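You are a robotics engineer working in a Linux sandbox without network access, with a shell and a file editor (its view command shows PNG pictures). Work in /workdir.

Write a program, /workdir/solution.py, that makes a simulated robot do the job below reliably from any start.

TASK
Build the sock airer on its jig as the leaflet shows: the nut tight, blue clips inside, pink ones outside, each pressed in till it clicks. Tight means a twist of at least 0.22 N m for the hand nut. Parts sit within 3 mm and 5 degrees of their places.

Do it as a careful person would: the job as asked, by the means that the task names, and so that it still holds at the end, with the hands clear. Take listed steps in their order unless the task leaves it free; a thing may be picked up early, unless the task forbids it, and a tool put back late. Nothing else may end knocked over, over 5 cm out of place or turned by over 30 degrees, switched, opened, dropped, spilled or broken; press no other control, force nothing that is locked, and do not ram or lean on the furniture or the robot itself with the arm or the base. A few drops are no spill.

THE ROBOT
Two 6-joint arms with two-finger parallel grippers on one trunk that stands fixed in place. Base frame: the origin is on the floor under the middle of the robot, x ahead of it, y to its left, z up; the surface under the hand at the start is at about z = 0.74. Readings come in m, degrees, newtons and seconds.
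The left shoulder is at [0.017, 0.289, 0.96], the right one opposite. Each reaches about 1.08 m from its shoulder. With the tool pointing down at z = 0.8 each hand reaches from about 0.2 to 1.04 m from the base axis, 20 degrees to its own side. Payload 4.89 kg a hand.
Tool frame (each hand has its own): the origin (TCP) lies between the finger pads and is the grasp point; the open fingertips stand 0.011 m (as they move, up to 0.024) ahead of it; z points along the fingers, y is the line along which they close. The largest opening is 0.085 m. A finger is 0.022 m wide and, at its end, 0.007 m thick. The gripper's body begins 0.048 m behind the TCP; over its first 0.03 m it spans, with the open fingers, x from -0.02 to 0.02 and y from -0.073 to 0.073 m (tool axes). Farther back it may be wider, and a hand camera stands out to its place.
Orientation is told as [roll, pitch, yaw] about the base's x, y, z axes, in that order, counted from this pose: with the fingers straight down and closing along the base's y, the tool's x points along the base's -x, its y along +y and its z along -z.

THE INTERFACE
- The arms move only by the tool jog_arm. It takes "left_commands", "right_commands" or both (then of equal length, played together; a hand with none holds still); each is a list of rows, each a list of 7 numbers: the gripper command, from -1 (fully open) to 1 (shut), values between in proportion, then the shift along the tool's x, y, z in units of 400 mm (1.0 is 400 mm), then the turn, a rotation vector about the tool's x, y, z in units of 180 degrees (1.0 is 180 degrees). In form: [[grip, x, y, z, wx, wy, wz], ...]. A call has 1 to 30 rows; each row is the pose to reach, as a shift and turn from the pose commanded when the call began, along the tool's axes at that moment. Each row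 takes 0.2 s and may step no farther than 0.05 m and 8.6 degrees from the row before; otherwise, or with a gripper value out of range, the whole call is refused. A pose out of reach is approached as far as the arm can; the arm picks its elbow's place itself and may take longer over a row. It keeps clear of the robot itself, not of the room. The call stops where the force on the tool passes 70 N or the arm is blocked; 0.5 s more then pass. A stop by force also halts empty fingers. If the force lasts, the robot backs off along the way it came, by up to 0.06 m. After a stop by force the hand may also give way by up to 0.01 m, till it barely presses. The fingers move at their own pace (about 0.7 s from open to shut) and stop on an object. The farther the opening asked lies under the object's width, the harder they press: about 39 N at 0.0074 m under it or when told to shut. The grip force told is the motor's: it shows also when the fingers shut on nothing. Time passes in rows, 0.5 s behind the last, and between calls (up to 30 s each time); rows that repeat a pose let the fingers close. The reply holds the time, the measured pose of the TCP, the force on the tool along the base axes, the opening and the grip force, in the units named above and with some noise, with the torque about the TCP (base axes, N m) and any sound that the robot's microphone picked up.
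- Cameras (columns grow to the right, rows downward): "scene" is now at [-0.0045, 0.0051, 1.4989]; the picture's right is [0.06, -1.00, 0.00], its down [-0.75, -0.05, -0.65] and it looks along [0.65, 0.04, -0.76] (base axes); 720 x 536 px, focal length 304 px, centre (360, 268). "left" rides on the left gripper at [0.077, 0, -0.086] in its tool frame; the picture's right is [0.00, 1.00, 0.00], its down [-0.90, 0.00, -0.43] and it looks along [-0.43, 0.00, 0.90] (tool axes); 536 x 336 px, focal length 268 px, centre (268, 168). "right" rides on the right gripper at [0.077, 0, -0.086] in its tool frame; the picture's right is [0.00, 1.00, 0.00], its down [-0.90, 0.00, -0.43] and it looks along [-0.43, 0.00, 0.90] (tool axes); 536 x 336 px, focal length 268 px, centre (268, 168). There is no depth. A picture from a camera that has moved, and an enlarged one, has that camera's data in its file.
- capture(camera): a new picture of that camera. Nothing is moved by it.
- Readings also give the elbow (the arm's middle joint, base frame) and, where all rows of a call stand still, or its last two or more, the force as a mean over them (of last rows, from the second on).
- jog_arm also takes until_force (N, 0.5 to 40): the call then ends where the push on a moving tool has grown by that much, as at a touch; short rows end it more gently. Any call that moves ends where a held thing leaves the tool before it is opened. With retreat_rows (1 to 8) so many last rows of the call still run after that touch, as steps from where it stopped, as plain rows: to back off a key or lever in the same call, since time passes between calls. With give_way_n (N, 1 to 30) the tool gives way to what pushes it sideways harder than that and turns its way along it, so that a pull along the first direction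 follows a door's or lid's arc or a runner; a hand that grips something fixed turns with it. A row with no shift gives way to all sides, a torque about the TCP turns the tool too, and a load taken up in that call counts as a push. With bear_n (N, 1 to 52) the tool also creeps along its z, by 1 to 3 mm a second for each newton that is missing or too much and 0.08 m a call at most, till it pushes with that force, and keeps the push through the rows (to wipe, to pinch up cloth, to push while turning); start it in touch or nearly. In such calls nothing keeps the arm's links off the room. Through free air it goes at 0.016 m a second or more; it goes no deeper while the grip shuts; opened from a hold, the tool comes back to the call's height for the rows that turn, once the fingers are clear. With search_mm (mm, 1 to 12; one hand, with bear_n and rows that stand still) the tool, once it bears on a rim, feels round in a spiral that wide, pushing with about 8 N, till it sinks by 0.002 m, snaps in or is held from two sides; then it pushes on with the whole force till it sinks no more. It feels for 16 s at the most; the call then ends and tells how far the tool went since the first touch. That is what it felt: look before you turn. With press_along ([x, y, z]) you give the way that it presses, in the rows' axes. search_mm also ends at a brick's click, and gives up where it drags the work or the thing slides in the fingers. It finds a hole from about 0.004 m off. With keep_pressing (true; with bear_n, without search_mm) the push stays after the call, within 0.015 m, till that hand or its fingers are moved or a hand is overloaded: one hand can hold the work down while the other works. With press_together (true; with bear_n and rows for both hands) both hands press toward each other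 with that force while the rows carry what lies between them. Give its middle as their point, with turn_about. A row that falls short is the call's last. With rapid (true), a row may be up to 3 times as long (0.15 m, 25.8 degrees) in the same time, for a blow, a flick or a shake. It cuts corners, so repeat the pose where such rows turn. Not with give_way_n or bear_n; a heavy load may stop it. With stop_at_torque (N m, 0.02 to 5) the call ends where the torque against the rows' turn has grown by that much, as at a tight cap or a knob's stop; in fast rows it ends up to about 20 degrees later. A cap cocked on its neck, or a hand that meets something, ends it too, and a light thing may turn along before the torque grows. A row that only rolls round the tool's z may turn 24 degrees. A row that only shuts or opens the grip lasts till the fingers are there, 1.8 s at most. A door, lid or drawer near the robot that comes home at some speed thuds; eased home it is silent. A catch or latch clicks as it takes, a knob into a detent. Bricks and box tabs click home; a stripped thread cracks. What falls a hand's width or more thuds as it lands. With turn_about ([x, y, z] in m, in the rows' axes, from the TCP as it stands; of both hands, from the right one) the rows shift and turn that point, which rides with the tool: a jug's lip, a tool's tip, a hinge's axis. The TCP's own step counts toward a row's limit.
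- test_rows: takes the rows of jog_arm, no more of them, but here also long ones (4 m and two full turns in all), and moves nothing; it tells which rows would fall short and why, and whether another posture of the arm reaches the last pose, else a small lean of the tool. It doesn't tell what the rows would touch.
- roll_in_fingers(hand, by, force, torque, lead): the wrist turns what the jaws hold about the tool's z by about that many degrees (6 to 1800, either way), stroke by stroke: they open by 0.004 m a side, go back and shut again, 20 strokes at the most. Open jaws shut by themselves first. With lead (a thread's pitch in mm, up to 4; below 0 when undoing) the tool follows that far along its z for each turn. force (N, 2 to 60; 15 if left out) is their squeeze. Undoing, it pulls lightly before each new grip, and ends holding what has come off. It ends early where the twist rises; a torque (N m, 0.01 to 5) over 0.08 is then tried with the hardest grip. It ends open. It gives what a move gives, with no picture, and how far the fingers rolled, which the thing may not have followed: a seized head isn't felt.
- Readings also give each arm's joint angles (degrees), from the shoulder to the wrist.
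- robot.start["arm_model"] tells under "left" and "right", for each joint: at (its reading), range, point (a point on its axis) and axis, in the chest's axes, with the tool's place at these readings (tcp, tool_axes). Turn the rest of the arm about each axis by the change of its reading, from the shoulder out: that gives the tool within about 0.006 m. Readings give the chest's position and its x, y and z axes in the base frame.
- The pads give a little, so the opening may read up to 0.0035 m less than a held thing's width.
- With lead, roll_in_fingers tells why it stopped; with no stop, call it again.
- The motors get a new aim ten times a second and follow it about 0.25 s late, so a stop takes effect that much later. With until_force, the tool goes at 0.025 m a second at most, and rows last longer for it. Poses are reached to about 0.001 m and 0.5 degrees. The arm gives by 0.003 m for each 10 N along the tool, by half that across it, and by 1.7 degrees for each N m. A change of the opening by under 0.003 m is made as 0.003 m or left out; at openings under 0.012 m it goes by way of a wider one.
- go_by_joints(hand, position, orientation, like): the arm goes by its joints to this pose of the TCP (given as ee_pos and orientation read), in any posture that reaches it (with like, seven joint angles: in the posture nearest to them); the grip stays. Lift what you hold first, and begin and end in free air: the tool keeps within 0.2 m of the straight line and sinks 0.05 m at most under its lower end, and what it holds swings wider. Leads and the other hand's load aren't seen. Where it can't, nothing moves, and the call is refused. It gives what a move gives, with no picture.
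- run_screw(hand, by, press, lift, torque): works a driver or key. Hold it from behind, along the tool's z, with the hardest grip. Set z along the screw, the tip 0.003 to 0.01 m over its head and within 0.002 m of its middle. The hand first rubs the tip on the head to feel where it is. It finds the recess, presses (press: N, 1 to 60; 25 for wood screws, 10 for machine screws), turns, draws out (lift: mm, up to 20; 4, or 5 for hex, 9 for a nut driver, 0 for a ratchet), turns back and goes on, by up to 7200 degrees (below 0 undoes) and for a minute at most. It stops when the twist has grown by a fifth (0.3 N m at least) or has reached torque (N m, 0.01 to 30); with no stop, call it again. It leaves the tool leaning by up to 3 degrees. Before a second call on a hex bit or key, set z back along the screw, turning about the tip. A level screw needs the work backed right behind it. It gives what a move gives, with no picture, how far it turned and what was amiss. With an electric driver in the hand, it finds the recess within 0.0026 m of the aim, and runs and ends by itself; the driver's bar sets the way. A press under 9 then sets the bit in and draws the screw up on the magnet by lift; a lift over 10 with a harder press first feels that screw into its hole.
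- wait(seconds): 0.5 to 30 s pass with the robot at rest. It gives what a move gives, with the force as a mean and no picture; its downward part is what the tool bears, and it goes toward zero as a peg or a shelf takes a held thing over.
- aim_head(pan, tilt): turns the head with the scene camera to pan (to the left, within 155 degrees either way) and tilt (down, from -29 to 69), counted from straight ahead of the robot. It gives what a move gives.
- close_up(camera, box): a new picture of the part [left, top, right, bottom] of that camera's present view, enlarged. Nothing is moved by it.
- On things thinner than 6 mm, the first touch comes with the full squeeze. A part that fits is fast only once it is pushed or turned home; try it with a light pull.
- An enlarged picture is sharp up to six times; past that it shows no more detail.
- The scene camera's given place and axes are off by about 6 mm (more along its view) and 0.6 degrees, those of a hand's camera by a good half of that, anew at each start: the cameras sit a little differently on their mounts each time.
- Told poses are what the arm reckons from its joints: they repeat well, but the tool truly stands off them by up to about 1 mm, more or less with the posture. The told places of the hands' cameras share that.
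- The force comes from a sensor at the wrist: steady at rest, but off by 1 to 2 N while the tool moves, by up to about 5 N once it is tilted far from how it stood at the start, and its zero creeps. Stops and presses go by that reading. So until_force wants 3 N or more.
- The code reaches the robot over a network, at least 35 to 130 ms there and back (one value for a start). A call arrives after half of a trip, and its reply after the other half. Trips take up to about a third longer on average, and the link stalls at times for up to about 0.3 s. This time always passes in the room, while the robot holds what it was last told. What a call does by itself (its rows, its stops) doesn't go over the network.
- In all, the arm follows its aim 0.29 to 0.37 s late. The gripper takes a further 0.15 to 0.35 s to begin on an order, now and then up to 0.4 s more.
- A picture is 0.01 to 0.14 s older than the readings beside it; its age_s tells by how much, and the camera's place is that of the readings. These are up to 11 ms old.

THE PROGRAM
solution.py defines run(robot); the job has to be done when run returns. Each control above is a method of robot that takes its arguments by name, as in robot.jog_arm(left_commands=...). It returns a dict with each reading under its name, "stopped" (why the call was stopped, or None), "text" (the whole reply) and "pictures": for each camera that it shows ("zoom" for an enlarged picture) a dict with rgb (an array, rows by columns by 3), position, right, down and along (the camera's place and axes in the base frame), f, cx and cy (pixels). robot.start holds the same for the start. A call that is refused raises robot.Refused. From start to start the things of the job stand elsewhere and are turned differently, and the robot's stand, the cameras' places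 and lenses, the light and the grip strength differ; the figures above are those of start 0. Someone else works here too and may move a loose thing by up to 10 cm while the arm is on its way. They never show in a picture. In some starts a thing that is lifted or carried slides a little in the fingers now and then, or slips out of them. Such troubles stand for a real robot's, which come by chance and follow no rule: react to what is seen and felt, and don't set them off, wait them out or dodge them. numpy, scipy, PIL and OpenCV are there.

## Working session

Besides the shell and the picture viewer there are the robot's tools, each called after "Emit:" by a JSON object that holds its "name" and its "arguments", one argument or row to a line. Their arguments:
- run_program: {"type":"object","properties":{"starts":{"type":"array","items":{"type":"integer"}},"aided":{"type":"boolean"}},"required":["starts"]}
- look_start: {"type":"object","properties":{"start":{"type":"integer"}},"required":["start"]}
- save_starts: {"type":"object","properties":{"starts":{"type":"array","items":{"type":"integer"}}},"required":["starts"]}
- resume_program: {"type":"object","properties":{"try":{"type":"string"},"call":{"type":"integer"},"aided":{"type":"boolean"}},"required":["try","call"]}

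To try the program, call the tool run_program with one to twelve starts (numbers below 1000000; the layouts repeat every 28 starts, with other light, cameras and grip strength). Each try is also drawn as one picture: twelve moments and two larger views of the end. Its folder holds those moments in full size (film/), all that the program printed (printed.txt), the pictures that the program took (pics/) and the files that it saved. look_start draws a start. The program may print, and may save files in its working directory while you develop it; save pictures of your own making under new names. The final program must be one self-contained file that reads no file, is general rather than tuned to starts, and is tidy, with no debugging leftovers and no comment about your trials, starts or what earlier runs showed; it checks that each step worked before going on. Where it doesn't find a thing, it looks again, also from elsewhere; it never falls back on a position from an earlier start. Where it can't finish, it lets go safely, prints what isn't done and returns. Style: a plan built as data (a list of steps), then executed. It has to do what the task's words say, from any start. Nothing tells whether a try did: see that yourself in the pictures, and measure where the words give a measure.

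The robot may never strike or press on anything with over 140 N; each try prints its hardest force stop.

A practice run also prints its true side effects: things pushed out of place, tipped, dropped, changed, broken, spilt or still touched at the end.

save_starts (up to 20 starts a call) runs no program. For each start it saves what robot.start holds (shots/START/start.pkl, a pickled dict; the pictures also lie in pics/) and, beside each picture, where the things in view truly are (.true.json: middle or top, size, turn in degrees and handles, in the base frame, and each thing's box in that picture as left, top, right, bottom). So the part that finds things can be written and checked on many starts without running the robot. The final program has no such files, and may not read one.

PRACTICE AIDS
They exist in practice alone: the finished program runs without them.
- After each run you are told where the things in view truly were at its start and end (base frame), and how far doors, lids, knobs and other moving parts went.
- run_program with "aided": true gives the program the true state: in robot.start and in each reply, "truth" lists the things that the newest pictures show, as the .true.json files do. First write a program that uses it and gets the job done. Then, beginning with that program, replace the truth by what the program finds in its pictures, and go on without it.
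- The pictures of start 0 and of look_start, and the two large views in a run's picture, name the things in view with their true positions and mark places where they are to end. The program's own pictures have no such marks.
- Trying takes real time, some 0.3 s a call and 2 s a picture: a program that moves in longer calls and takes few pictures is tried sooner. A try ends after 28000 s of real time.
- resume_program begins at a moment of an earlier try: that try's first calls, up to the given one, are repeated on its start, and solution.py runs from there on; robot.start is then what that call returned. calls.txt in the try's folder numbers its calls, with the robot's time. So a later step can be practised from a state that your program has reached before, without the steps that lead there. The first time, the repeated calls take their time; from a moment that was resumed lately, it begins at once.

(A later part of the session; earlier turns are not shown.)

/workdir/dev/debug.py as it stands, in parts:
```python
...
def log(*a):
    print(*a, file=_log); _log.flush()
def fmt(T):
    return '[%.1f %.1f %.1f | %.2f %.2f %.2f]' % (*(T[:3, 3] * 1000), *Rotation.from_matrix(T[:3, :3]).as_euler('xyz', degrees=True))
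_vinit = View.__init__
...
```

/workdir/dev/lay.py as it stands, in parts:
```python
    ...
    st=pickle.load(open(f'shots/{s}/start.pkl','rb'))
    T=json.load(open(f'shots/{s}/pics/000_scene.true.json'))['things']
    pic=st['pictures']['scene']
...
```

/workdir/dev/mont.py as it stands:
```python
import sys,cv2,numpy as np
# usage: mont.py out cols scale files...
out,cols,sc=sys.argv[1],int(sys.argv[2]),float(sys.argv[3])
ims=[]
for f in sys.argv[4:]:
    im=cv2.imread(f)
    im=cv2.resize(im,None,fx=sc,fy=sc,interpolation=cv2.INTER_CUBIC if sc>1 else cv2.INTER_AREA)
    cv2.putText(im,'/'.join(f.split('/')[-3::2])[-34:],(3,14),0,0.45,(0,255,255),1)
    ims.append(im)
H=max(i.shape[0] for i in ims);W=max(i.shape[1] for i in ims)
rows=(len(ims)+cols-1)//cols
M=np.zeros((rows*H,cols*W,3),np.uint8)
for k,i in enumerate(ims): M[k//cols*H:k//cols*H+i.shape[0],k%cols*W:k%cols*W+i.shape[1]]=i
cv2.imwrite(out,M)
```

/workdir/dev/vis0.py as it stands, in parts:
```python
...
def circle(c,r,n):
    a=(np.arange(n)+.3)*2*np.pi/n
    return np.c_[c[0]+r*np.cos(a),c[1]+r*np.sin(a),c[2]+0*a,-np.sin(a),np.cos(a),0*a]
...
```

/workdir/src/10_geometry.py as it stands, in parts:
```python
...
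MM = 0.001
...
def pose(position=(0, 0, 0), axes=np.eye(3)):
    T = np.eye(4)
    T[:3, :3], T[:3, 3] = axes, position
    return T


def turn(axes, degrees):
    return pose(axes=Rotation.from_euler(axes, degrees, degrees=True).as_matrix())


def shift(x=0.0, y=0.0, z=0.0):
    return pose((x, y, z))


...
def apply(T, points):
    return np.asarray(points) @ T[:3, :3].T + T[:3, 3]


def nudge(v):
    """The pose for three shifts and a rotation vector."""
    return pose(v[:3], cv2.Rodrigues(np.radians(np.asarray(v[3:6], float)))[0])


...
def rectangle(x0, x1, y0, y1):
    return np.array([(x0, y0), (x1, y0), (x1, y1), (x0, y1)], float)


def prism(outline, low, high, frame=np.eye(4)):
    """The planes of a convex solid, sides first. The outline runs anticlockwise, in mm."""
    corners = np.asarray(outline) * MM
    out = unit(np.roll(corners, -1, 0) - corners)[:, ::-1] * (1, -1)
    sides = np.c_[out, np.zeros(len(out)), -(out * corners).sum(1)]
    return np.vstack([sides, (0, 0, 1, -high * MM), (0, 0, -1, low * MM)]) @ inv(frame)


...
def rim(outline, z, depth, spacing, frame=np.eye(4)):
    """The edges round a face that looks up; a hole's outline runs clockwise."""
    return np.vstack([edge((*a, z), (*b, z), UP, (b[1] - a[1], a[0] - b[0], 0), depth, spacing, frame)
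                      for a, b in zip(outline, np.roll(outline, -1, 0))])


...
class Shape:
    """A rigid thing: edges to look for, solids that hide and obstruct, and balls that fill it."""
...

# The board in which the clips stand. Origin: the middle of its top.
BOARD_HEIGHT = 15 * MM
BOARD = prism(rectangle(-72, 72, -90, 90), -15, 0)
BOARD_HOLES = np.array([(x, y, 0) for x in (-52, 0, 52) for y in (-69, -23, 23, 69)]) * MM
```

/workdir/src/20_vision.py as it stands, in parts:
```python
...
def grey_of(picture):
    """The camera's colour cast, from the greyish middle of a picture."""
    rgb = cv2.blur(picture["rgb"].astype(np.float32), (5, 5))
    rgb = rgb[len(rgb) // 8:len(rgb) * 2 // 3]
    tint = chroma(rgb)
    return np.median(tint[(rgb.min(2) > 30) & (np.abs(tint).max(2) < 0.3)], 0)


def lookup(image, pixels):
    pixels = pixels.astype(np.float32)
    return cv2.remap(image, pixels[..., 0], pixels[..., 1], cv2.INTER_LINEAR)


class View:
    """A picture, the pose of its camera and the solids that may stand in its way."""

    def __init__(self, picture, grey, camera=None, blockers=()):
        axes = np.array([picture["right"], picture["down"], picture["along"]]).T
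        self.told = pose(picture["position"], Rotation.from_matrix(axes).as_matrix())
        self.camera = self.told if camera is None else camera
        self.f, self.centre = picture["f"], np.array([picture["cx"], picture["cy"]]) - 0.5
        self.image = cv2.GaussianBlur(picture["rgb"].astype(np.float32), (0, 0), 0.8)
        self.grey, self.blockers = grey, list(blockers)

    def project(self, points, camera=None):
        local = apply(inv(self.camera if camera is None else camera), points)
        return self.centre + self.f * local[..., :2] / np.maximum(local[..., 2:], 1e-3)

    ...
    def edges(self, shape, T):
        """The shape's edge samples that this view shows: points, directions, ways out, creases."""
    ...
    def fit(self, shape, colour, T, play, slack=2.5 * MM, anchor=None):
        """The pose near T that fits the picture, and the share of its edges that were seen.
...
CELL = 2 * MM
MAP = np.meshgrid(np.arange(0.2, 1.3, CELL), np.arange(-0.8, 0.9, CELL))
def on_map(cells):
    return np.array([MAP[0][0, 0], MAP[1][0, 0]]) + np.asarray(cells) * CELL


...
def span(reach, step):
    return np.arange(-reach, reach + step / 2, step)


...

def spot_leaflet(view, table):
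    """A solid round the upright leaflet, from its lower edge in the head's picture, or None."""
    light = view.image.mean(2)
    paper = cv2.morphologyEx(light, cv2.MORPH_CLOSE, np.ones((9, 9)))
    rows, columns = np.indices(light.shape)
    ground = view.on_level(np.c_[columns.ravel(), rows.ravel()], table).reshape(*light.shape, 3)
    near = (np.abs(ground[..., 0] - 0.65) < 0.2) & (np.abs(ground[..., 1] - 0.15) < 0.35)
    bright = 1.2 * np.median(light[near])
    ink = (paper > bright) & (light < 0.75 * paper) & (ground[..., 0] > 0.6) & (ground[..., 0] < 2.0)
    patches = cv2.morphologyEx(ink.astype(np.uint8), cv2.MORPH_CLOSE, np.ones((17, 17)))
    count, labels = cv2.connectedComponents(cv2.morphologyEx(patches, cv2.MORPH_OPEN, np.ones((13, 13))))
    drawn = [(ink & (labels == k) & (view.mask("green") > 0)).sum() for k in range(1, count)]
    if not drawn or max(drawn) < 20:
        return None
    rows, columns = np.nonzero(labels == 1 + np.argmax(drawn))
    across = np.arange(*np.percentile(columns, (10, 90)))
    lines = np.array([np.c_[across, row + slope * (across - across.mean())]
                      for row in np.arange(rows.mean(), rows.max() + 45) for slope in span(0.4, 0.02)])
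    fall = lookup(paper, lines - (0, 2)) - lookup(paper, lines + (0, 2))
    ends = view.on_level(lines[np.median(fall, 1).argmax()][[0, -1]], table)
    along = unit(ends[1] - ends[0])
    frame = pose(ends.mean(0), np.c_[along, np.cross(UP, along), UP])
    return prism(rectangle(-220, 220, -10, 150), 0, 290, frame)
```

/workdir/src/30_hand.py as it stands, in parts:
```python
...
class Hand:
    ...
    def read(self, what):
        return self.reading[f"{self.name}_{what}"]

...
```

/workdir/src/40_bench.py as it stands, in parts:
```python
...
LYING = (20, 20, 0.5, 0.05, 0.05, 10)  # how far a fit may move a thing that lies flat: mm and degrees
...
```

Emit:
{"name": "run_program", "arguments": {
  "starts": [7,18,4,12],
  "aided": true
}}

```text
start 7: the program ran to its end; ended at 69 s after 39 calls; force stops 0; side effects: none; picture: runs/010_start7/film.png
truly, at the start (base frame, m): airer arm middle [0.688, 0.349, 0.747], turned -12.0 degrees; airer arm middle [0.877, 0.137, 0.747], turned 40.0 degrees; airer arm middle [0.764, 0.231, 0.747], turned 8.0 degrees; airer arm middle [0.91, 0.28, 0.747], turned 28.0 degrees; airer arm middle [0.675, 0.086, 0.747], turned 57.0 degrees; airer arm middle [0.789, 0.419, 0.747], turned 78.0 degrees; sock clip middle [0.807, -0.415, 0.778], turned -13.0 degrees; sock clip middle [0.756, -0.404, 0.778], turned -13.0 degrees; sock clip middle [0.716, -0.347, 0.778], turned -13.0 degrees; sock clip middle [0.817, -0.37, 0.778], turned -13.0 degrees; sock clip middle [0.736, -0.258, 0.778], turned -13.0 degrees; sock clip middle [0.726, -0.303, 0.778], turned -13.0 degrees; sock clip middle [0.787, -0.269, 0.778], turned -13.0 degrees; sock clip middle [0.766, -0.359, 0.778], turned -13.0 degrees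; sock clip middle [0.827, -0.326, 0.778], turned -13.0 degrees; sock clip middle [0.777, -0.314, 0.778], turned -13.0 degrees
truly, at the end (base frame, m): airer arm middle [0.688, 0.349, 0.747], turned -12.0 degrees; airer arm middle [0.877, 0.137, 0.747], turned 40.0 degrees; airer arm middle [0.764, 0.231, 0.747], turned 8.0 degrees; airer arm middle [0.91, 0.28, 0.747], turned 28.0 degrees; airer arm middle [0.675, 0.086, 0.747], turned 57.0 degrees; airer arm middle [0.789, 0.419, 0.747], turned 78.0 degrees; sock clip middle [0.807, -0.415, 0.778], turned -13.0 degrees; sock clip middle [0.756, -0.404, 0.778], turned -13.0 degrees; sock clip middle [0.716, -0.347, 0.778], turned -13.0 degrees; sock clip middle [0.817, -0.37, 0.778], turned -13.0 degrees; sock clip middle [0.736, -0.258, 0.778], turned -13.0 degrees; sock clip middle [0.726, -0.303, 0.778], turned -13.0 degrees; sock clip middle [0.787, -0.269, 0.778], turned -13.0 degrees; sock clip middle [0.766, -0.359, 0.778], turned -13.0 degrees; sock clip middle [0.827, -0.326, 0.778], turned -13.0 degrees; sock clip middle [0.777, -0.314, 0.778], turned -13.0 degrees

start 18: the program ran to its end; ended at 66 s after 33 calls; force stops 0; side effects: none; picture: runs/010_start18/film.png
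truly, at the start (base frame, m): airer arm middle [0.638, 0.127, 0.747], turned -173.0 degrees; airer arm middle [0.903, 0.283, 0.747], turned 111.0 degrees; airer arm middle [0.607, 0.222, 0.747], turned 174.0 degrees; airer arm middle [0.856, 0.471, 0.747], turned 144.0 degrees; airer arm middle [0.743, 0.377, 0.747], turned -177.0 degrees; airer arm middle [0.781, 0.319, 0.747], turned -13.0 degrees; sock clip middle [0.735, -0.263, 0.778], turned 31.0 degrees; sock clip middle [0.691, -0.289, 0.778], turned 31.0 degrees; sock clip middle [0.623, -0.276, 0.778], turned 31.0 degrees; sock clip middle [0.712, -0.223, 0.778], turned 31.0 degrees; sock clip middle [0.576, -0.197, 0.778], turned 31.0 degrees; sock clip middle [0.599, -0.237, 0.778], turned 31.0 degrees; sock clip middle [0.62, -0.171, 0.778], turned 31.0 degrees; sock clip middle [0.667, -0.25, 0.778], turned 31.0 degrees; sock clip middle [0.688, -0.184, 0.778], turned 31.0 degrees; sock clip middle [0.644, -0.21, 0.778], turned 31.0 degrees
truly, at the end (base frame, m): airer arm middle [0.638, 0.127, 0.747], turned -173.0 degrees; airer arm middle [0.903, 0.283, 0.747], turned 111.0 degrees; airer arm middle [0.607, 0.222, 0.747], turned 174.0 degrees; airer arm middle [0.856, 0.471, 0.747], turned 144.0 degrees; airer arm middle [0.743, 0.377, 0.747], turned -177.0 degrees; airer arm middle [0.781, 0.319, 0.747], turned -13.0 degrees; sock clip middle [0.735, -0.263, 0.778], turned 31.0 degrees; sock clip middle [0.691, -0.289, 0.778], turned 31.0 degrees; sock clip middle [0.623, -0.276, 0.778], turned 31.0 degrees; sock clip middle [0.712, -0.223, 0.778], turned 31.0 degrees; sock clip middle [0.576, -0.197, 0.778], turned 31.0 degrees; sock clip middle [0.599, -0.237, 0.778], turned 31.0 degrees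; sock clip middle [0.62, -0.171, 0.778], turned 31.0 degrees; sock clip middle [0.667, -0.25, 0.778], turned 31.0 degrees; sock clip middle [0.688, -0.184, 0.778], turned 31.0 degrees; sock clip middle [0.644, -0.21, 0.778], turned 31.0 degrees

start 4: the program ran to its end; ended at 64 s after 33 calls; force stops 0; side effects: none; picture: runs/010_start4/film.png
truly, at the start (base frame, m): airer arm middle [0.537, 0.1, 0.747], turned 4.0 degrees; airer arm middle [0.677, 0.156, 0.747], turned 13.0 degrees; airer arm middle [0.596, 0.277, 0.747], turned -1.0 degrees; airer arm middle [0.71, 0.227, 0.747], turned 13.0 degrees; airer arm middle [0.45, 0.029, 0.747], turned -23.0 degrees; airer arm middle [0.712, 0.368, 0.747], turned -51.0 degrees; sock clip middle [0.788, -0.36, 0.778], turned 34.0 degrees; sock clip middle [0.745, -0.39, 0.778], turned 34.0 degrees; sock clip middle [0.677, -0.381, 0.778], turned 34.0 degrees; sock clip middle [0.762, -0.322, 0.778], turned 34.0 degrees; sock clip middle [0.625, -0.305, 0.778], turned 34.0 degrees; sock clip middle [0.651, -0.343, 0.778], turned 34.0 degrees; sock clip middle [0.668, -0.276, 0.778], turned 34.0 degrees; sock clip middle [0.72, -0.352, 0.778], turned 34.0 degrees; sock clip middle [0.736, -0.284, 0.778], turned 34.0 degrees; sock clip middle [0.694, -0.314, 0.778], turned 34.0 degrees
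truly, at the end (base frame, m): airer arm middle [0.537, 0.1, 0.747], turned 4.0 degrees; airer arm middle [0.677, 0.156, 0.747], turned 13.0 degrees; airer arm middle [0.596, 0.277, 0.747], turned -1.0 degrees; airer arm middle [0.71, 0.227, 0.747], turned 13.0 degrees; airer arm middle [0.45, 0.029, 0.747], turned -23.0 degrees; airer arm middle [0.712, 0.368, 0.747], turned -51.0 degrees; sock clip middle [0.788, -0.36, 0.778], turned 34.0 degrees; sock clip middle [0.745, -0.39, 0.778], turned 34.0 degrees; sock clip middle [0.677, -0.381, 0.778], turned 34.0 degrees; sock clip middle [0.762, -0.322, 0.778], turned 34.0 degrees; sock clip middle [0.625, -0.305, 0.778], turned 34.0 degrees; sock clip middle [0.651, -0.343, 0.778], turned 34.0 degrees; sock clip middle [0.668, -0.276, 0.778], turned 34.0 degrees; sock clip middle [0.72, -0.352, 0.778], turned 34.0 degrees; sock clip middle [0.736, -0.284, 0.778], turned 34.0 degrees; sock clip middle [0.694, -0.314, 0.778], turned 34.0 degrees

start 12: the program ran to its end; ended at 74 s after 39 calls; force stops 0; side effects: none; picture: runs/010_start12/film.png
truly, at the start (base frame, m): airer arm middle [0.612, 0.179, 0.747], turned 143.0 degrees; airer arm middle [0.78, 0.449, 0.747], turned -33.0 degrees; airer arm middle [0.625, 0.273, 0.747], turned 22.0 degrees; airer arm middle [0.653, 0.36, 0.747], turned 168.0 degrees; airer arm middle [0.884, 0.334, 0.747], turned 62.0 degrees; airer arm middle [0.772, 0.186, 0.747], turned -81.0 degrees; sock clip middle [0.776, -0.335, 0.778], turned 3.0 degrees; sock clip middle [0.724, -0.338, 0.778], turned 3.0 degrees; sock clip middle [0.669, -0.295, 0.778], turned 3.0 degrees; sock clip middle [0.773, -0.289, 0.778], turned 3.0 degrees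; sock clip middle [0.664, -0.203, 0.778], turned 3.0 degrees; sock clip middle [0.667, -0.249, 0.778], turned 3.0 degrees; sock clip middle [0.716, -0.2, 0.778], turned 3.0 degrees; sock clip middle [0.721, -0.292, 0.778], turned 3.0 degrees; sock clip middle [0.771, -0.243, 0.778], turned 3.0 degrees; sock clip middle [0.719, -0.246, 0.778], turned 3.0 degrees
truly, at the end (base frame, m): airer arm middle [0.612, 0.179, 0.747], turned 143.0 degrees; airer arm middle [0.78, 0.449, 0.747], turned -33.0 degrees; airer arm middle [0.625, 0.273, 0.747], turned 22.0 degrees; airer arm middle [0.653, 0.36, 0.747], turned 168.0 degrees; airer arm middle [0.884, 0.334, 0.747], turned 62.0 degrees; airer arm middle [0.772, 0.186, 0.747], turned -81.0 degrees; sock clip middle [0.776, -0.335, 0.778], turned 3.0 degrees; sock clip middle [0.724, -0.338, 0.778], turned 3.0 degrees; sock clip middle [0.669, -0.295, 0.778], turned 3.0 degrees; sock clip middle [0.773, -0.289, 0.778], turned 3.0 degrees; sock clip middle [0.664, -0.203, 0.778], turned 3.0 degrees; sock clip middle [0.667, -0.249, 0.778], turned 3.0 degrees; sock clip middle [0.716, -0.2, 0.778], turned 3.0 degrees; sock clip middle [0.721, -0.292, 0.778], turned 3.0 degrees; sock clip middle [0.771, -0.243, 0.778], turned 3.0 degrees; sock clip middle [0.719, -0.246, 0.778], turned 3.0 degrees
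```

```bash
cd /workdir && for s in 7 18 4 12; do echo == $s; cat runs/010_start$s/printed.txt | tail -3; grep -v '^    t' runs/010_start$s/log.txt | cut -c1-170; done; ls runs/010_start7 runs/010_start7/pics
```

```text
== 7
jig [832.0 -46.0 818.0 | 0.00 0.00 0.00] [[-0.98 -0.19  0.    1.11]
 [ 0.19 -0.98  0.   -0.04]
 [ 0.98  0.19  0.   -1.27]
 [-0.19  0.98  0.   -0.4 ]
 [ 0.    0.    1.   -1.03]
 [ 0.    0.   -1.    0.74]]
  fit 1 jig None [827.6 -45.0 810.1 | -0.04 0.20 30.24] seen 0.98 of 269 f 390
  fit 2 jig None [828.4 -46.0 810.0 | 0.14 0.07 30.29] seen 0.96 of 261 f 390
  fit 3 jig None [827.4 -54.0 809.2 | 0.44 -0.29 30.14] seen 0.95 of 264 f 422
  fit 4 jig None [831.9 -50.4 811.1 | 0.19 0.20 30.20] seen 0.95 of 290 f 478
  fit 5 jig None [823.3 -52.6 809.4 | 0.10 -0.10 30.21] seen 0.94 of 255 f 391
  fit 6 jig None [823.4 -54.5 809.4 | 0.16 -0.68 30.09] seen 0.94 of 265 f 422
  fit 7 jig None [821.6 -45.4 810.8 | -0.34 -0.15 30.15] seen 0.96 of 279 f 486
MOUNT jig [825.5 -50.4 816.9 | -0.02 -0.02 30.08] err [-4.4 1.8 -7.9 | -0.13 0.10 0.12] miss 0.39 7
  fit 8 jig None [827.3 -52.1 811.0 | 0.05 -0.11 30.05] seen 0.97 of 276 f 388
  fit 9 jig None [826.2 -48.2 811.0 | 0.09 0.16 30.08] seen 0.96 of 261 f 385
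  fit 10 jig None [824.6 -49.9 810.8 | 0.18 -0.33 30.03] seen 0.92 of 266 f 423
  fit 11 jig None [825.0 -53.6 811.4 | 0.02 -0.10 30.08] seen 0.97 of 279 f 429
  fit 12 jig None [824.6 -52.9 811.0 | 0.25 -0.33 30.08] seen 0.93 of 261 f 386
  fit 13 jig None [825.1 -49.4 810.8 | 0.06 -0.31 30.12] seen 0.94 of 266 f 424
  fit 14 jig None [828.0 -49.0 811.1 | 0.01 -0.11 30.02] seen 0.96 of 284 f 480
MOUNT jig [824.7 -50.6 817.1 | 0.03 -0.01 29.96] err [0.4 2.5 -5.9 | 0.09 -0.01 0.07] miss 0.45 7
REAL 40 s, cpu 3 s
== 18
jig [790.0 -6.0 818.0 | 0.00 0.00 0.00] [[-0.98 -0.2   0.    1.07]
 [ 0.2  -0.98  0.    0.04]
 [ 0.98  0.2   0.   -1.23]
 [-0.2   0.98  0.   -0.48]
 [ 0.    0.    1.   -1.03]
 [ 0.    0.   -1.    0.74]]
  fit 1 jig None [777.2 1.1 819.8 | 0.01 0.09 29.98] seen 0.99 of 270 f 394
  fit 2 jig None [776.9 -2.9 816.8 | 0.32 0.00 30.10] seen 0.95 of 260 f 388
  fit 3 jig None [772.6 -3.1 818.5 | 0.32 -0.09 29.91] seen 0.94 of 265 f 424
  fit 4 jig None [776.2 -2.1 819.9 | 0.24 0.08 30.15] seen 0.94 of 282 f 479
  fit 5 jig None [774.1 3.5 817.8 | 0.17 -0.04 30.10] seen 0.93 of 261 f 393
  fit 6 jig None [771.7 0.5 818.8 | 0.15 -0.44 29.98] seen 0.93 of 265 f 421
  fit 7 jig None [774.9 2.3 819.9 | -0.13 0.01 29.97] seen 0.96 of 281 f 485
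MOUNT jig [775.0 0.2 816.7 | 0.01 -0.02 30.26] err [-0.6 -4.0 -0.4 | -0.06 0.18 -0.11] miss 0.24 7
  fit 8 jig None [776.6 -1.3 818.6 | 0.06 -0.39 29.88] seen 0.93 of 275 f 400
  fit 9 jig None [774.7 -1.7 817.6 | 0.15 -0.15 29.90] seen 0.97 of 262 f 391
  fit 10 jig None [774.3 -0.2 818.3 | -0.06 -0.29 29.90] seen 0.93 of 265 f 422
  fit 11 jig None [775.5 -1.7 818.8 | -0.09 -0.46 29.99] seen 0.94 of 281 f 484
  fit 12 jig None [776.8 0.3 817.0 | 0.31 -0.28 29.75] seen 0.92 of 261 f 388
  fit 13 jig None [775.0 0.8 818.0 | 0.05 0.00 29.93] seen 0.95 of 266 f 425
  fit 14 jig None [776.9 0.2 819.0 | 0.23 -0.12 29.92] seen 0.94 of 281 f 478
MOUNT jig [775.8 -0.8 818.1 | 0.01 -0.09 30.00] err [0.8 -1.4 -0.4 | 0.10 -0.08 -0.17] miss 0.28 7
REAL 37 s, cpu 3 s
== 4
jig [618.0 -98.0 818.0 | 0.00 0.00 0.00] [[-0.98 -0.18  0.    0.87]
 [ 0.18 -0.98  0.   -0.05]
 [ 0.98  0.18  0.   -1.03]
 [-0.18  0.98 -0.   -0.39]
 [ 0.    0.    1.   -1.03]
 [ 0.    0.   -1.    0.74]]
  fit 1 jig None [618.7 -101.6 821.5 | 0.08 0.47 29.98] seen 0.96 of 277 f 395
  fit 2 jig None [624.5 -98.1 824.6 | 0.37 0.06 30.00] seen 0.94 of 263 f 388
  fit 3 jig None [628.1 -97.3 823.2 | 0.52 -0.33 29.99] seen 0.97 of 271 f 423
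  fit 4 jig None [620.4 -95.2 820.9 | 0.49 0.17 29.99] seen 0.94 of 277 f 478
  fit 5 jig None [622.5 -102.4 824.4 | 0.11 0.17 29.97] seen 0.88 of 263 f 393
  fit 6 jig None [628.9 -101.7 822.9 | -0.05 -0.51 29.91] seen 0.94 of 272 f 420
  fit 7 jig None [623.2 -106.3 821.0 | -0.25 0.23 30.07] seen 0.96 of 277 f 484
MOUNT jig [624.5 -99.9 817.3 | 0.04 -0.01 30.07] err [-1.0 0.7 6.5 | -0.27 0.09 -0.07] miss 0.30 7
  fit 8 jig None [628.8 -103.3 817.9 | -0.14 -0.06 29.97] seen 0.96 of 285 f 393
  fit 9 jig None [624.5 -104.0 815.5 | 0.17 0.29 29.99] seen 0.97 of 262 f 394
  fit 10 jig None [621.2 -100.3 816.5 | 0.21 -0.09 30.01] seen 0.90 of 264 f 424
  fit 11 jig None [624.6 -104.6 818.3 | -0.01 0.01 29.97] seen 0.96 of 281 f 485
  fit 12 jig None [627.7 -98.7 814.9 | -0.01 -0.37 30.02] seen 0.94 of 260 f 390
  fit 13 jig None [623.7 -97.1 816.2 | 0.11 -0.24 30.00] seen 0.95 of 264 f 424
  fit 14 jig None [628.9 -98.7 818.4 | -0.06 -0.16 30.00] seen 0.95 of 284 f 482
MOUNT jig [625.5 -100.7 818.1 | 0.01 -0.04 30.03] err [-0.1 -2.8 -2.8 | 0.12 0.11 -0.01] miss 0.27 7
REAL 37 s, cpu 3 s
== 12
jig [758.0 -4.0 818.0 | 0.00 0.00 0.00] None
  fit 1 jig None [774.0 -1.7 821.0 | 0.12 0.13 30.20] seen 0.94 of 286 f 401
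  fit 2 jig None [774.2 -2.6 821.1 | 0.13 0.04 30.20] seen 0.96 of 262 f 387
  fit 3 jig None [773.6 0.7 821.3 | 0.53 -0.11 30.08] seen 0.91 of 266 f 422
  fit 4 jig None [772.5 -0.4 820.9 | 0.25 0.08 30.25] seen 0.95 of 279 f 476
  fit 5 jig None [774.4 1.4 821.8 | 0.34 0.09 30.19] seen 0.95 of 262 f 389
  fit 6 jig None [774.4 0.7 821.4 | 0.27 -0.33 30.01] seen 0.94 of 267 f 423
  fit 7 jig None [775.5 -1.6 820.8 | -0.00 0.03 30.12] seen 0.99 of 280 f 483
MOUNT jig [774.2 -0.5 817.4 | 0.07 -0.01 30.06] err [1.0 -2.1 3.0 | -0.12 0.02 0.08] miss 0.26 7
  fit 8 jig None [773.2 -3.3 817.5 | 0.21 -0.00 29.74] seen 0.92 of 274 f 397
  fit 9 jig None [772.1 1.2 817.2 | 0.53 0.11 29.91] seen 0.95 of 262 f 389
  fit 10 jig None [776.0 3.5 817.2 | 0.30 -0.42 29.68] seen 0.94 of 267 f 422
  fit 11 jig None [772.1 0.4 816.9 | 0.24 -0.22 29.73] seen 0.95 of 278 f 479
  fit 12 jig None [778.0 -2.9 817.7 | 0.04 -0.06 29.87] seen 0.92 of 261 f 388
  fit 13 jig None [778.9 1.5 817.6 | -0.06 -0.29 29.79] seen 0.96 of 266 f 424
  fit 14 jig None [777.7 -3.0 817.5 | 0.05 0.08 29.83] seen 0.93 of 283 f 480
MOUNT jig [775.8 0.0 818.0 | 0.06 -0.08 29.83] err [3.2 0.5 -0.2 | -0.07 0.13 -0.03] miss 0.23 7
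REAL 42 s, cpu 3 s
runs/010_start7:
calls.txt
film
film.png
fits.pkl
log.txt
pics
printed.txt
solution.py

runs/010_start7/pics:
000_left.json
000_left.png
000_right.json
000_right.png
000_scene.json
000_scene.png
005_scene.json
005_scene.png
007_scene.json
007_scene.png
009_scene.json
009_scene.png
011_scene.json
011_scene.png
013_zoom.json
013_zoom.png
016_zoom.json
016_zoom.png
018_zoom.json
018_zoom.png
021_zoom.json
021_zoom.png
023_zoom.json
023_zoom.png
026_zoom.json
026_zoom.png
028_zoom.json
028_zoom.png
033_zoom.json
033_zoom.png
035_zoom.json
035_zoom.png
038_zoom.json
038_zoom.png
041_zoom.json
041_zoom.png
043_zoom.json
043_zoom.png
046_zoom.json
046_zoom.png
048_zoom.json
048_zoom.png
```

```bash
cd /workdir && ls runs/010_start12/pics | grep scene.png; python dev/mont.py tmp/m.png 2 1 runs/010_start12/pics/005_scene.png runs/010_start7/pics/005_scene.png runs/010_start4/pics/005_scene.png runs/010_start18/pics/005_scene.png
```

```text
000_scene.png
005_scene.png
007_scene.png
009_scene.png
011_scene.png
```

View /workdir/tmp/m.png

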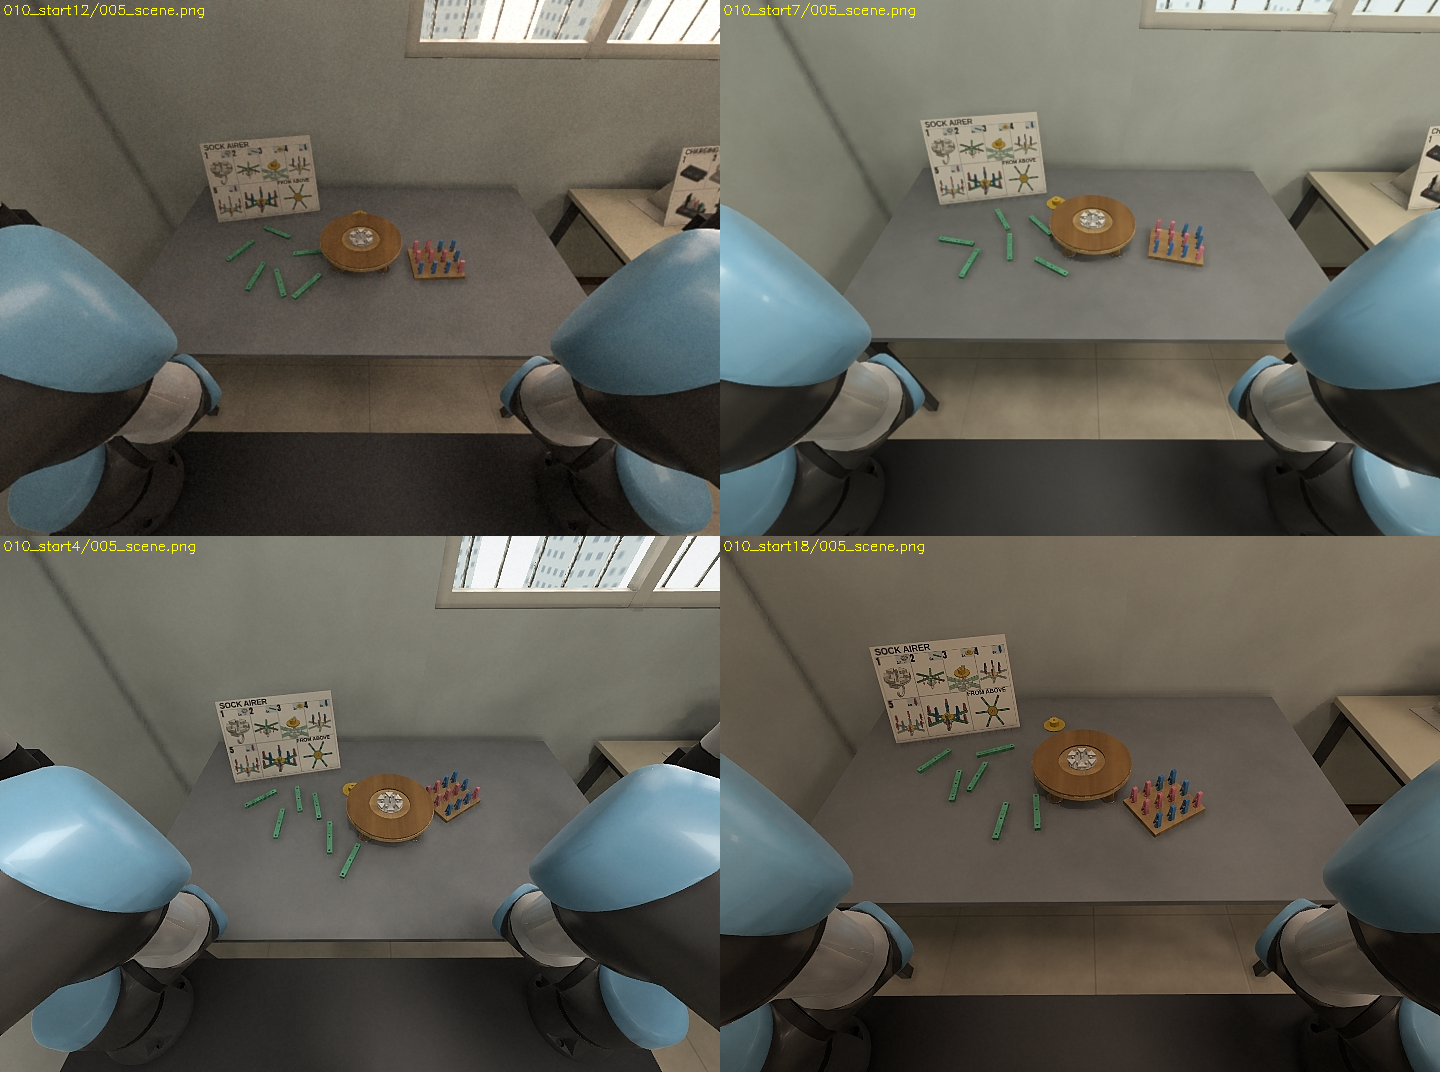

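```bash
cd /workdir && cat > dev/lib.py <<'E'
# offline access to the program's pieces
import glob, json, pickle, cv2, numpy as np
np.set_printoptions(suppress=True, precision=3, linewidth=200)
exec(compile(''.join(open(f).read() for f in sorted(glob.glob('/workdir/src/*.py'))), 'src', 'exec'))
def load_pic(path):
    path = path.replace('.png', '').replace('.json', '')
    j = json.load(open(path + '.json'))
    j['rgb'] = cv2.imread(path + '.png')[..., ::-1].copy()
    return j
def fmt(T):
    return '[%.1f %.1f %.1f | %.2f %.2f %.2f]' % (*(T[:3, 3] * 1000), *Rotation.from_matrix(T[:3, :3]).as_euler('xyz', degrees=True))
def load_fits(run):
    F = pickle.load(open(f'/workdir/runs/{run}/fits.pkl', 'rb'))
    return {f['n']: f for f in F}
def view_of(f):
    p = f['picture']
    if 'rgb' not in p: p['rgb'] = cv2.imdecode(p['png'], 1)[..., ::-1].copy()
    v = View(p, f['grey'], f['camera'], f['blockers']); v.picture = p
    return v
SHAPES = {s.name: s for s in list(globals().values()) if isinstance(s, Shape)}
def draw(v, items, scale=2, gain=None):
    rgb = v.picture['rgb']
    gain = gain or min(3, 200 / np.percentile(rgb, 97))
    im = cv2.resize((rgb[..., ::-1] * gain).clip(0, 255).astype(np.uint8), None, fx=scale, fy=scale, interpolation=cv2.INTER_CUBIC)
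    for shape, T, col in items:
        pts = v.edges(shape, T)[0]
        if len(pts):
            for u in (v.project(apply(T, pts)) + 0.5) * scale - 0.5:
                cv2.circle(im, tuple(np.round(u * 8).astype(int)), 6, col, -1, cv2.LINE_AA, 3)
    return im
E
cat runs/010_start7/pics/005_scene.json; python - <<'E'
import cv2
im=cv2.imread('/workdir/runs/010_start18/pics/005_scene.png')
cv2.imwrite('/workdir/tmp/a.png',cv2.resize(im[85:225,135:320],None,fx=6,fy=6,interpolation=cv2.INTER_CUBIC))
E
```

```text
{"position": [-0.0034, -0.0001, 1.5004], "right": [-0.001, -1.0, 0.0], "down": [-0.7441, 0.0007, -0.668], "along": [0.668, -0.0007, -0.7441], "f": 311.5, "cx": 360.0, "cy": 268.0, "age_s": 0.114}
```

View /workdir/tmp/a.png

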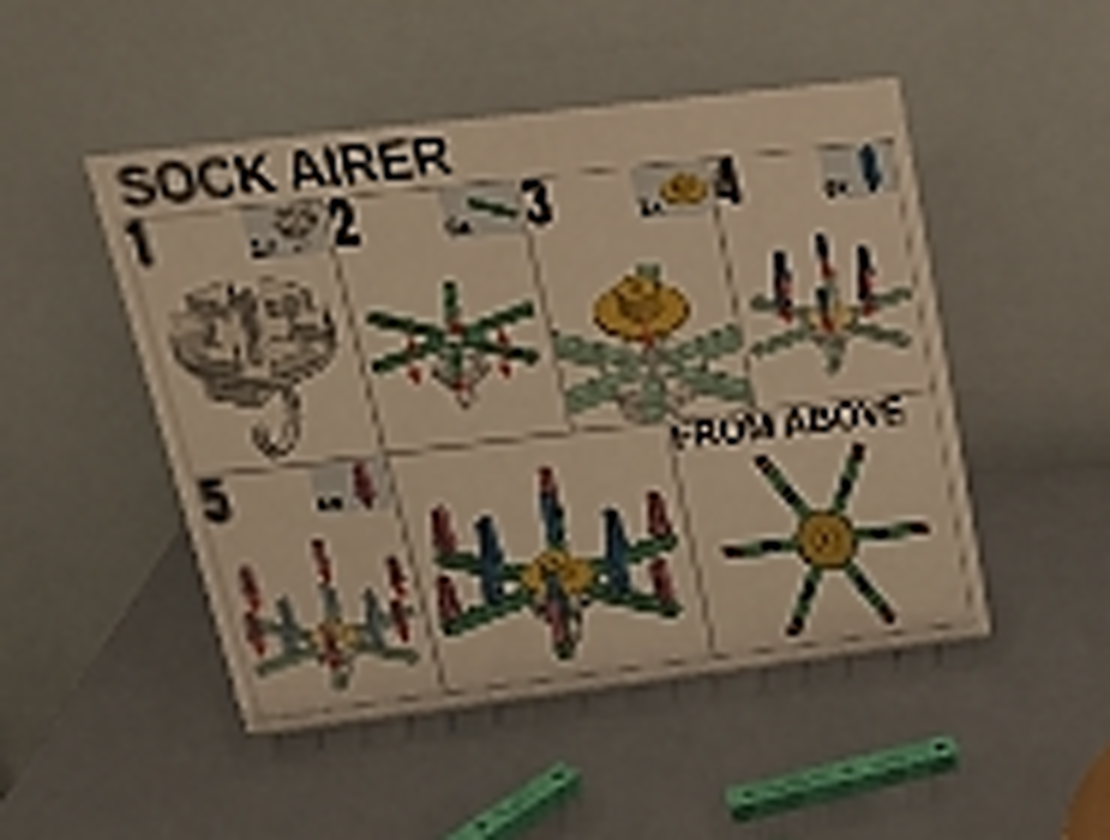

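```bash
cd /workdir && python - <<'E'
exec(open('dev/lib.py').read())
p=load_pic('runs/010_start18/pics/005_scene'); v=View(p,np.zeros(2))
px=np.array([(82,155),(898,77),(992,633),(247,734)])/6+(135,85)-0.5
def f(x):
    W,H,D=x[3:]
    c=np.array([(D,W/2,H),(D,-W/2,H),(0,-W/2,0),(0,W/2,0)])
    return (v.project(apply(pose((x[0],x[1],.74))@turn('z',x[2]),c))-px).ravel()
r=least_squares(f,[1,.4,10,.33,.25,.05]); print(r.x,r.fun)
L=pickle.load(open('runs/005_start19/log.pkl','rb'))
print(type(L),len(L))
for k in (L if isinstance(L,dict) else range(len(L))):
    e=L[k]; print(k, type(e), e.keys() if isinstance(e,dict) else [type(a) if not isinstance(a,str) else a for a in e])
E
```

```text
[ 1.012  0.426 13.236  0.429  0.268  0.153] [ 0.005 -0.012  0.089 -0.003 -0.106 -0.056  0.002  0.07 ]
<class 'list'> 30
0 <class 'dict'> dict_keys(['pic', 'T', 'hand', 'tag', 'w'])
1 <class 'dict'> dict_keys(['pic', 'T', 'hand', 'tag', 'w'])
2 <class 'dict'> dict_keys(['pic', 'T', 'hand', 'tag', 'w'])
3 <class 'dict'> dict_keys(['pic', 'T', 'hand', 'tag', 'w'])
4 <class 'dict'> dict_keys(['pic', 'T', 'hand', 'tag', 'w'])
5 <class 'dict'> dict_keys(['pic', 'T', 'hand', 'tag', 'w'])
6 <class 'dict'> dict_keys(['pic', 'T', 'hand', 'tag', 'w'])
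7 <class 'dict'> dict_keys(['pic', 'T', 'hand', 'tag', 'w'])
8 <class 'dict'> dict_keys(['pic', 'T', 'hand', 'tag', 'w'])
9 <class 'dict'> dict_keys(['pic', 'T', 'hand', 'tag', 'w'])
10 <class 'dict'> dict_keys(['pic', 'T', 'hand', 'tag', 'w'])
11 <class 'dict'> dict_keys(['pic', 'T', 'hand', 'tag', 'w'])
12 <class 'dict'> dict_keys(['pic', 'T', 'hand', 'tag', 'w'])
13 <class 'dict'> dict_keys(['pic', 'T', 'hand', 'tag', 'w'])
14 <class 'dict'> dict_keys(['pic', 'T', 'hand', 'tag', 'w'])
15 <class 'dict'> dict_keys(['pic', 'T', 'hand', 'tag', 'w'])
16 <class 'dict'> dict_keys(['pic', 'T', 'hand', 'tag', 'w'])
17 <class 'dict'> dict_keys(['pic', 'T', 'hand', 'tag', 'w'])
18 <class 'dict'> dict_keys(['pic', 'T', 'hand', 'tag', 'w'])
19 <class 'dict'> dict_keys(['pic', 'T', 'hand', 'tag', 'w'])
20 <class 'dict'> dict_keys(['pic', 'T', 'hand', 'tag', 'w'])
21 <class 'dict'> dict_keys(['pic', 'T', 'hand', 'tag', 'w'])
22 <class 'dict'> dict_keys(['pic', 'T', 'hand', 'tag', 'w'])
23 <class 'dict'> dict_keys(['pic', 'T', 'hand', 'tag', 'w'])
24 <class 'dict'> dict_keys(['pic', 'T', 'hand', 'tag', 'w'])
25 <class 'dict'> dict_keys(['pic', 'T', 'hand', 'tag', 'w'])
26 <class 'dict'> dict_keys(['pic', 'T', 'hand', 'tag', 'w'])
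27 <class 'dict'> dict_keys(['pic', 'T', 'hand', 'tag', 'w'])
28 <class 'dict'> dict_keys(['pic', 'T', 'hand', 'tag', 'w'])
29 <class 'dict'> dict_keys(['pic', 'T', 'hand', 'tag', 'w'])
```

```bash
cd /workdir && python - <<'E'
import re
s=open('src/20_vision.py').read()
s=s[:s.index('def spot_leaflet')]+'''def spot_leaflet(view, table):
    """The pose at which the leaflet's outline is lighter inside than outside all round, or None."""
    paper = np.log(cv2.morphologyEx(view.image.mean(2), cv2.MORPH_CLOSE, np.ones((7, 7))) + 5)
    sheet = shift(z=0.005) @ turn("y", -60)
    outline = rim(rectangle(0, 305, -215, 215), 0, 0, 50, sheet)
    places = np.dstack([*MAP, np.full(MAP[0].shape, table)])[::5, 150::5].reshape(-1, 1, 3)
    found, best = None, 0.6
    for yaw in span(45, 3):
        inner, outer = (lookup(paper, view.project(places + apply(turn("z", yaw), outline[:, :3] + outline[:, 9:12] * side)))
                        for side in (-0.011, 0.011))
        score = ((inner - outer) / 0.15).clip(-1, 1).mean(1)
        if score.max() > best:
            found, best = pose(places[score.argmax(), 0]) @ turn("z", yaw), score.max()
    return found


'''
open('src/20_vision.py','w').write(s)
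s=open('src/10_geometry.py').read()
s=s[:s.index('# The board in which')]+'''# The board in which the clips stand. Origin: the middle of its top.
BOARD_HEIGHT = 15 * MM
BOARD = Shape("board", [rim(rectangle(-72, 72, -90, 90), 0, 15, 4)], [prism(rectangle(-72, 72, -90, 90), -15, 0)])
BOARD_HOLES = np.array([(x, y, 0) for x in (-52, 0, 52) for y in (-69, -23, 23, 69)]) * MM

# The leaflet on its stand, with a margin. Origin: the middle of its lower edge; it leans toward x.
LEAFLET = prism([(-20, 0), (250, 0), (170, 285), (140, 285)], -235, 235, turn("x", 90))


'''
open('src/10_geometry.py','w').write(s)
E
python - <<'E'
exec(open('/workdir/dev/lib.py').read().replace("src/*.py'))), 'src'","src/*.py'))).replace('    return found\\n','    return found,best\\n'), 'src'"))
import time
for f in [f'runs/010_start{s}/pics/005_scene' for s in (4,7,12,18)]+[f'shots/{s}/pics/000_scene' for s in range(28)]:
    v=View(load_pic('/workdir/'+f),np.zeros(2)); t=time.time()
    T,b=spot_leaflet(v,.74); print(f,None if T is None else fmt(T),'%.2f'%b,'%.1fs'%(time.time()-t))
L=pickle.load(open('/workdir/runs/005_start19/log.pkl','rb'))
print([(k,e['tag'],e['hand'],round(e['pic']['f'])) for k,e in enumerate(L)])
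E
```

```text
runs/010_start4/pics/005_scene [830.0 280.0 740.0 | 0.00 0.00 12.00] 0.99 1.1s
runs/010_start7/pics/005_scene [1060.0 360.0 740.0 | 0.00 0.00 6.00] 1.00 1.1s
runs/010_start12/pics/005_scene [970.0 380.0 740.0 | 0.00 0.00 9.00] 1.00 1.0s
runs/010_start18/pics/005_scene [1000.0 430.0 740.0 | 0.00 0.00 9.00] 1.00 1.1s
shots/0/pics/000_scene [940.0 330.0 740.0 | 0.00 0.00 12.00] 0.74 1.1s
shots/1/pics/000_scene [900.0 460.0 740.0 | 0.00 0.00 21.00] 0.89 1.1s
shots/2/pics/000_scene [970.0 430.0 740.0 | 0.00 0.00 12.00] 0.65 1.0s
shots/3/pics/000_scene [880.0 430.0 740.0 | 0.00 0.00 15.00] 0.88 1.0s
shots/4/pics/000_scene [830.0 270.0 740.0 | 0.00 0.00 15.00] 0.72 1.1s
shots/5/pics/000_scene [950.0 350.0 740.0 | 0.00 0.00 -3.00] 0.62 1.1s
shots/6/pics/000_scene [810.0 260.0 740.0 | 0.00 0.00 9.00] 0.79 1.0s
shots/7/pics/000_scene [1070.0 350.0 740.0 | 0.00 0.00 15.00] 0.72 1.1s
shots/8/pics/000_scene [800.0 310.0 740.0 | 0.00 0.00 12.00] 0.76 1.1s
shots/9/pics/000_scene None 0.60 1.1s
shots/10/pics/000_scene [840.0 290.0 740.0 | 0.00 0.00 15.00] 0.71 1.1s
shots/11/pics/000_scene [820.0 400.0 740.0 | 0.00 0.00 0.00] 0.74 1.1s
shots/12/pics/000_scene [970.0 380.0 740.0 | 0.00 0.00 9.00] 0.76 1.1s
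shots/13/pics/000_scene [880.0 460.0 740.0 | 0.00 0.00 6.00] 0.75 1.1s
shots/14/pics/000_scene [900.0 410.0 740.0 | 0.00 0.00 9.00] 0.73 1.1s
shots/15/pics/000_scene [890.0 420.0 740.0 | 0.00 0.00 9.00] 0.85 1.1s
shots/16/pics/000_scene [790.0 480.0 740.0 | 0.00 0.00 9.00] 0.86 1.1s
shots/17/pics/000_scene [870.0 300.0 740.0 | 0.00 0.00 9.00] 0.73 1.2s
shots/18/pics/000_scene None 0.60 1.1s
shots/19/pics/000_scene [870.0 380.0 740.0 | 0.00 0.00 18.00] 0.81 1.2s
shots/20/pics/000_scene [910.0 520.0 740.0 | 0.00 0.00 12.00] 0.72 1.1s
shots/21/pics/000_scene [930.0 480.0 740.0 | 0.00 0.00 9.00] 0.73 1.2s
shots/22/pics/000_scene [830.0 320.0 740.0 | 0.00 0.00 15.00] 0.85 1.2s
shots/23/pics/000_scene [820.0 360.0 740.0 | 0.00 0.00 15.00] 0.70 1.1s
shots/24/pics/000_scene [840.0 480.0 740.0 | 0.00 0.00 15.00] 0.82 1.1s
shots/25/pics/000_scene [780.0 500.0 740.0 | 0.00 0.00 -6.00] 0.84 1.1s
shots/26/pics/000_scene [920.0 360.0 740.0 | 0.00 0.00 12.00] 0.90 1.1s
shots/27/pics/000_scene [900.0 260.0 740.0 | 0.00 0.00 12.00] 0.72 1.1s
[(0, 'hub', 'right', 589), (1, 'hub', 'right', 589), (2, 'hub', 'right', 589), (3, 'hub', 'right', 589), (4, 'hub', 'right', 648), (5, 'hub', 'right', 648), (6, 'hub', 'right', 884), (7, 'hub', 'right', 530), (8, 'hub', 'right', 589), (9, 'wide', 'right', 268), (10, 'board', 'right', 589), (11, 'board', 'right', 1607), (12, 'board', 'right', 589), (13, 'board', 'right', 1607), (14, 'board', 'right', 589), (15, 'board', 'right', 1607), (16, 'board', 'right', 589), (17, 'board', 'right', 1606), (18, 'nut', 'left', 803), (19, 'nut', 'left', 803), (20, 'nut', 'left', 803), (21, 'hub', 'left', 589), (22, 'hub', 'left', 589), (23, 'hub', 'left', 589), (24, 'hub', 'left', 589), (25, 'hub', 'left', 648), (26, 'hub', 'left', 648), (27, 'hub', 'left', 883), (28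, 'hub', 'left', 530), (29, 'hub', 'left', 589)]
```

```bash
cd /workdir && sed -i 's/found, best = None, 0.6$/found, best = None, 0.75/' src/20_vision.py && cat >> src/20_vision.py <<'E'
def spot_patches(plan, length, width, least=0.5):
    """The places (x, y, yaw) at which a map holds patches of this size."""
    rows, columns = np.nonzero(plan > 0.5)
    if len(rows) * CELL ** 2 < least * length * width:
        return []
    half = int((np.hypot(length, width) / 2 + 0.012) / CELL)
    corner = np.maximum((columns.min() - half, rows.min() - half), 0)
    plan = plan[corner[1]:rows.max() + half, corner[0]:columns.max() + half].copy()
    grid = np.dstack(np.meshgrid(span(half, 1), span(half, 1))) * CELL
    yaws, kernels, found = np.arange(0, 180, 5), [], []
    for yaw in yaws:
        outside = (np.abs(grid @ turn("z", yaw)[:2, :2]) - (length / 2, width / 2)).max(2)
        inside, round_it = outside < 0, (outside > 0.003) & (outside < 0.012)
        kernels.append((inside / inside.sum() - 0.6 * round_it / round_it.sum()).astype(np.float32))
    while len(found) < 12:
        scores = np.array([cv2.filter2D(plan, -1, kernel, borderType=cv2.BORDER_CONSTANT) for kernel in kernels])
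        k, row, column = np.unravel_index(scores.argmax(), scores.shape)
        if scores.max() < least:
            break
        found.append((*on_map(corner + (column, row)), yaws[k]))
        box = cv2.boxPoints(((float(column), float(row)), (length / CELL + 4, width / CELL + 4), float(yaws[k])))
        cv2.fillConvexPoly(plan, box.round().astype(np.int32), 0)
    return found


E
python - <<'E'
exec(open('/workdir/dev/lib.py').read())
import time
L=pickle.load(open('/workdir/runs/005_start19/log.pkl','rb'))
st=pickle.load(open('shots/19/start.pkl','rb'))
fix={'right':nudge((-.00337,-.00107,-.00726,.43,.07,.04)),'left':nudge((.00017,-.00247,-.00424,-.22,.27,-.14))}
ims=[]
for k in (9,10,12,14):
    e=L[k]; g=grey_of(st['pictures'][e['hand']])
    v=View(e['pic'],g); v.camera=v.told@fix[e['hand']]; v.picture=e['pic']
    pl=np.maximum.reduce([v.plan(c,.755) for c in ('wood','blue','pink')])
    pl[np.hypot(MAP[0]-.625,MAP[1])<.19]=0
    t=time.time(); S=spot_patches(pl,.144,.18); print(k,S,time.time()-t)
    it=[]
    for x,y,yaw in S[:1]:
        T=pose((x,y,.755))@turn('z',yaw); it.append((BOARD,T,(0,0,255)))
        R,seen=v.fit(BOARD,'wood',T,LYING,6*MM); print(fmt(R),seen); it.append((BOARD,R,(0,255,0)))
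    ims.append(draw(v,it,1.5))
cv2.imwrite('tmp/a.png',np.vstack([np.hstack(ims[:2]),np.hstack(ims[2:])]))
E
```

```text
9 [(np.float64(0.51), np.float64(-0.242), np.int64(150))] 0.25847792625427246
[515.3 -235.2 754.9 | -0.00 0.00 149.84] 0.3271604938271605
10 [(np.float64(0.9079999999999999), np.float64(0.21599999999999997), np.int64(55)), (np.float64(0.642), np.float64(0.3699999999999999), np.int64(65)), (np.float64(0.502), np.float64(-0.24), np.int64(155)), (np.float64(0.6160000000000001), np.float64(0.236), np.int64(80)), (np.float64(0.812), np.float64(0.122), np.int64(45))] 1.4299225807189941
[912.5 228.0 754.8 | -0.00 -0.00 49.80] 0.3488372093023256
12 [(np.float64(0.494), np.float64(-0.238), np.int64(150))] 0.2950758934020996
[491.2 -245.5 755.1 | 0.01 0.00 148.04] 0.0967741935483871
14 [(np.float64(0.512), np.float64(-0.24), np.int64(150))] 0.20549798011779785
[512.0 -240.0 754.2 | 0.00 0.00 149.58] 0.7317073170731707
```

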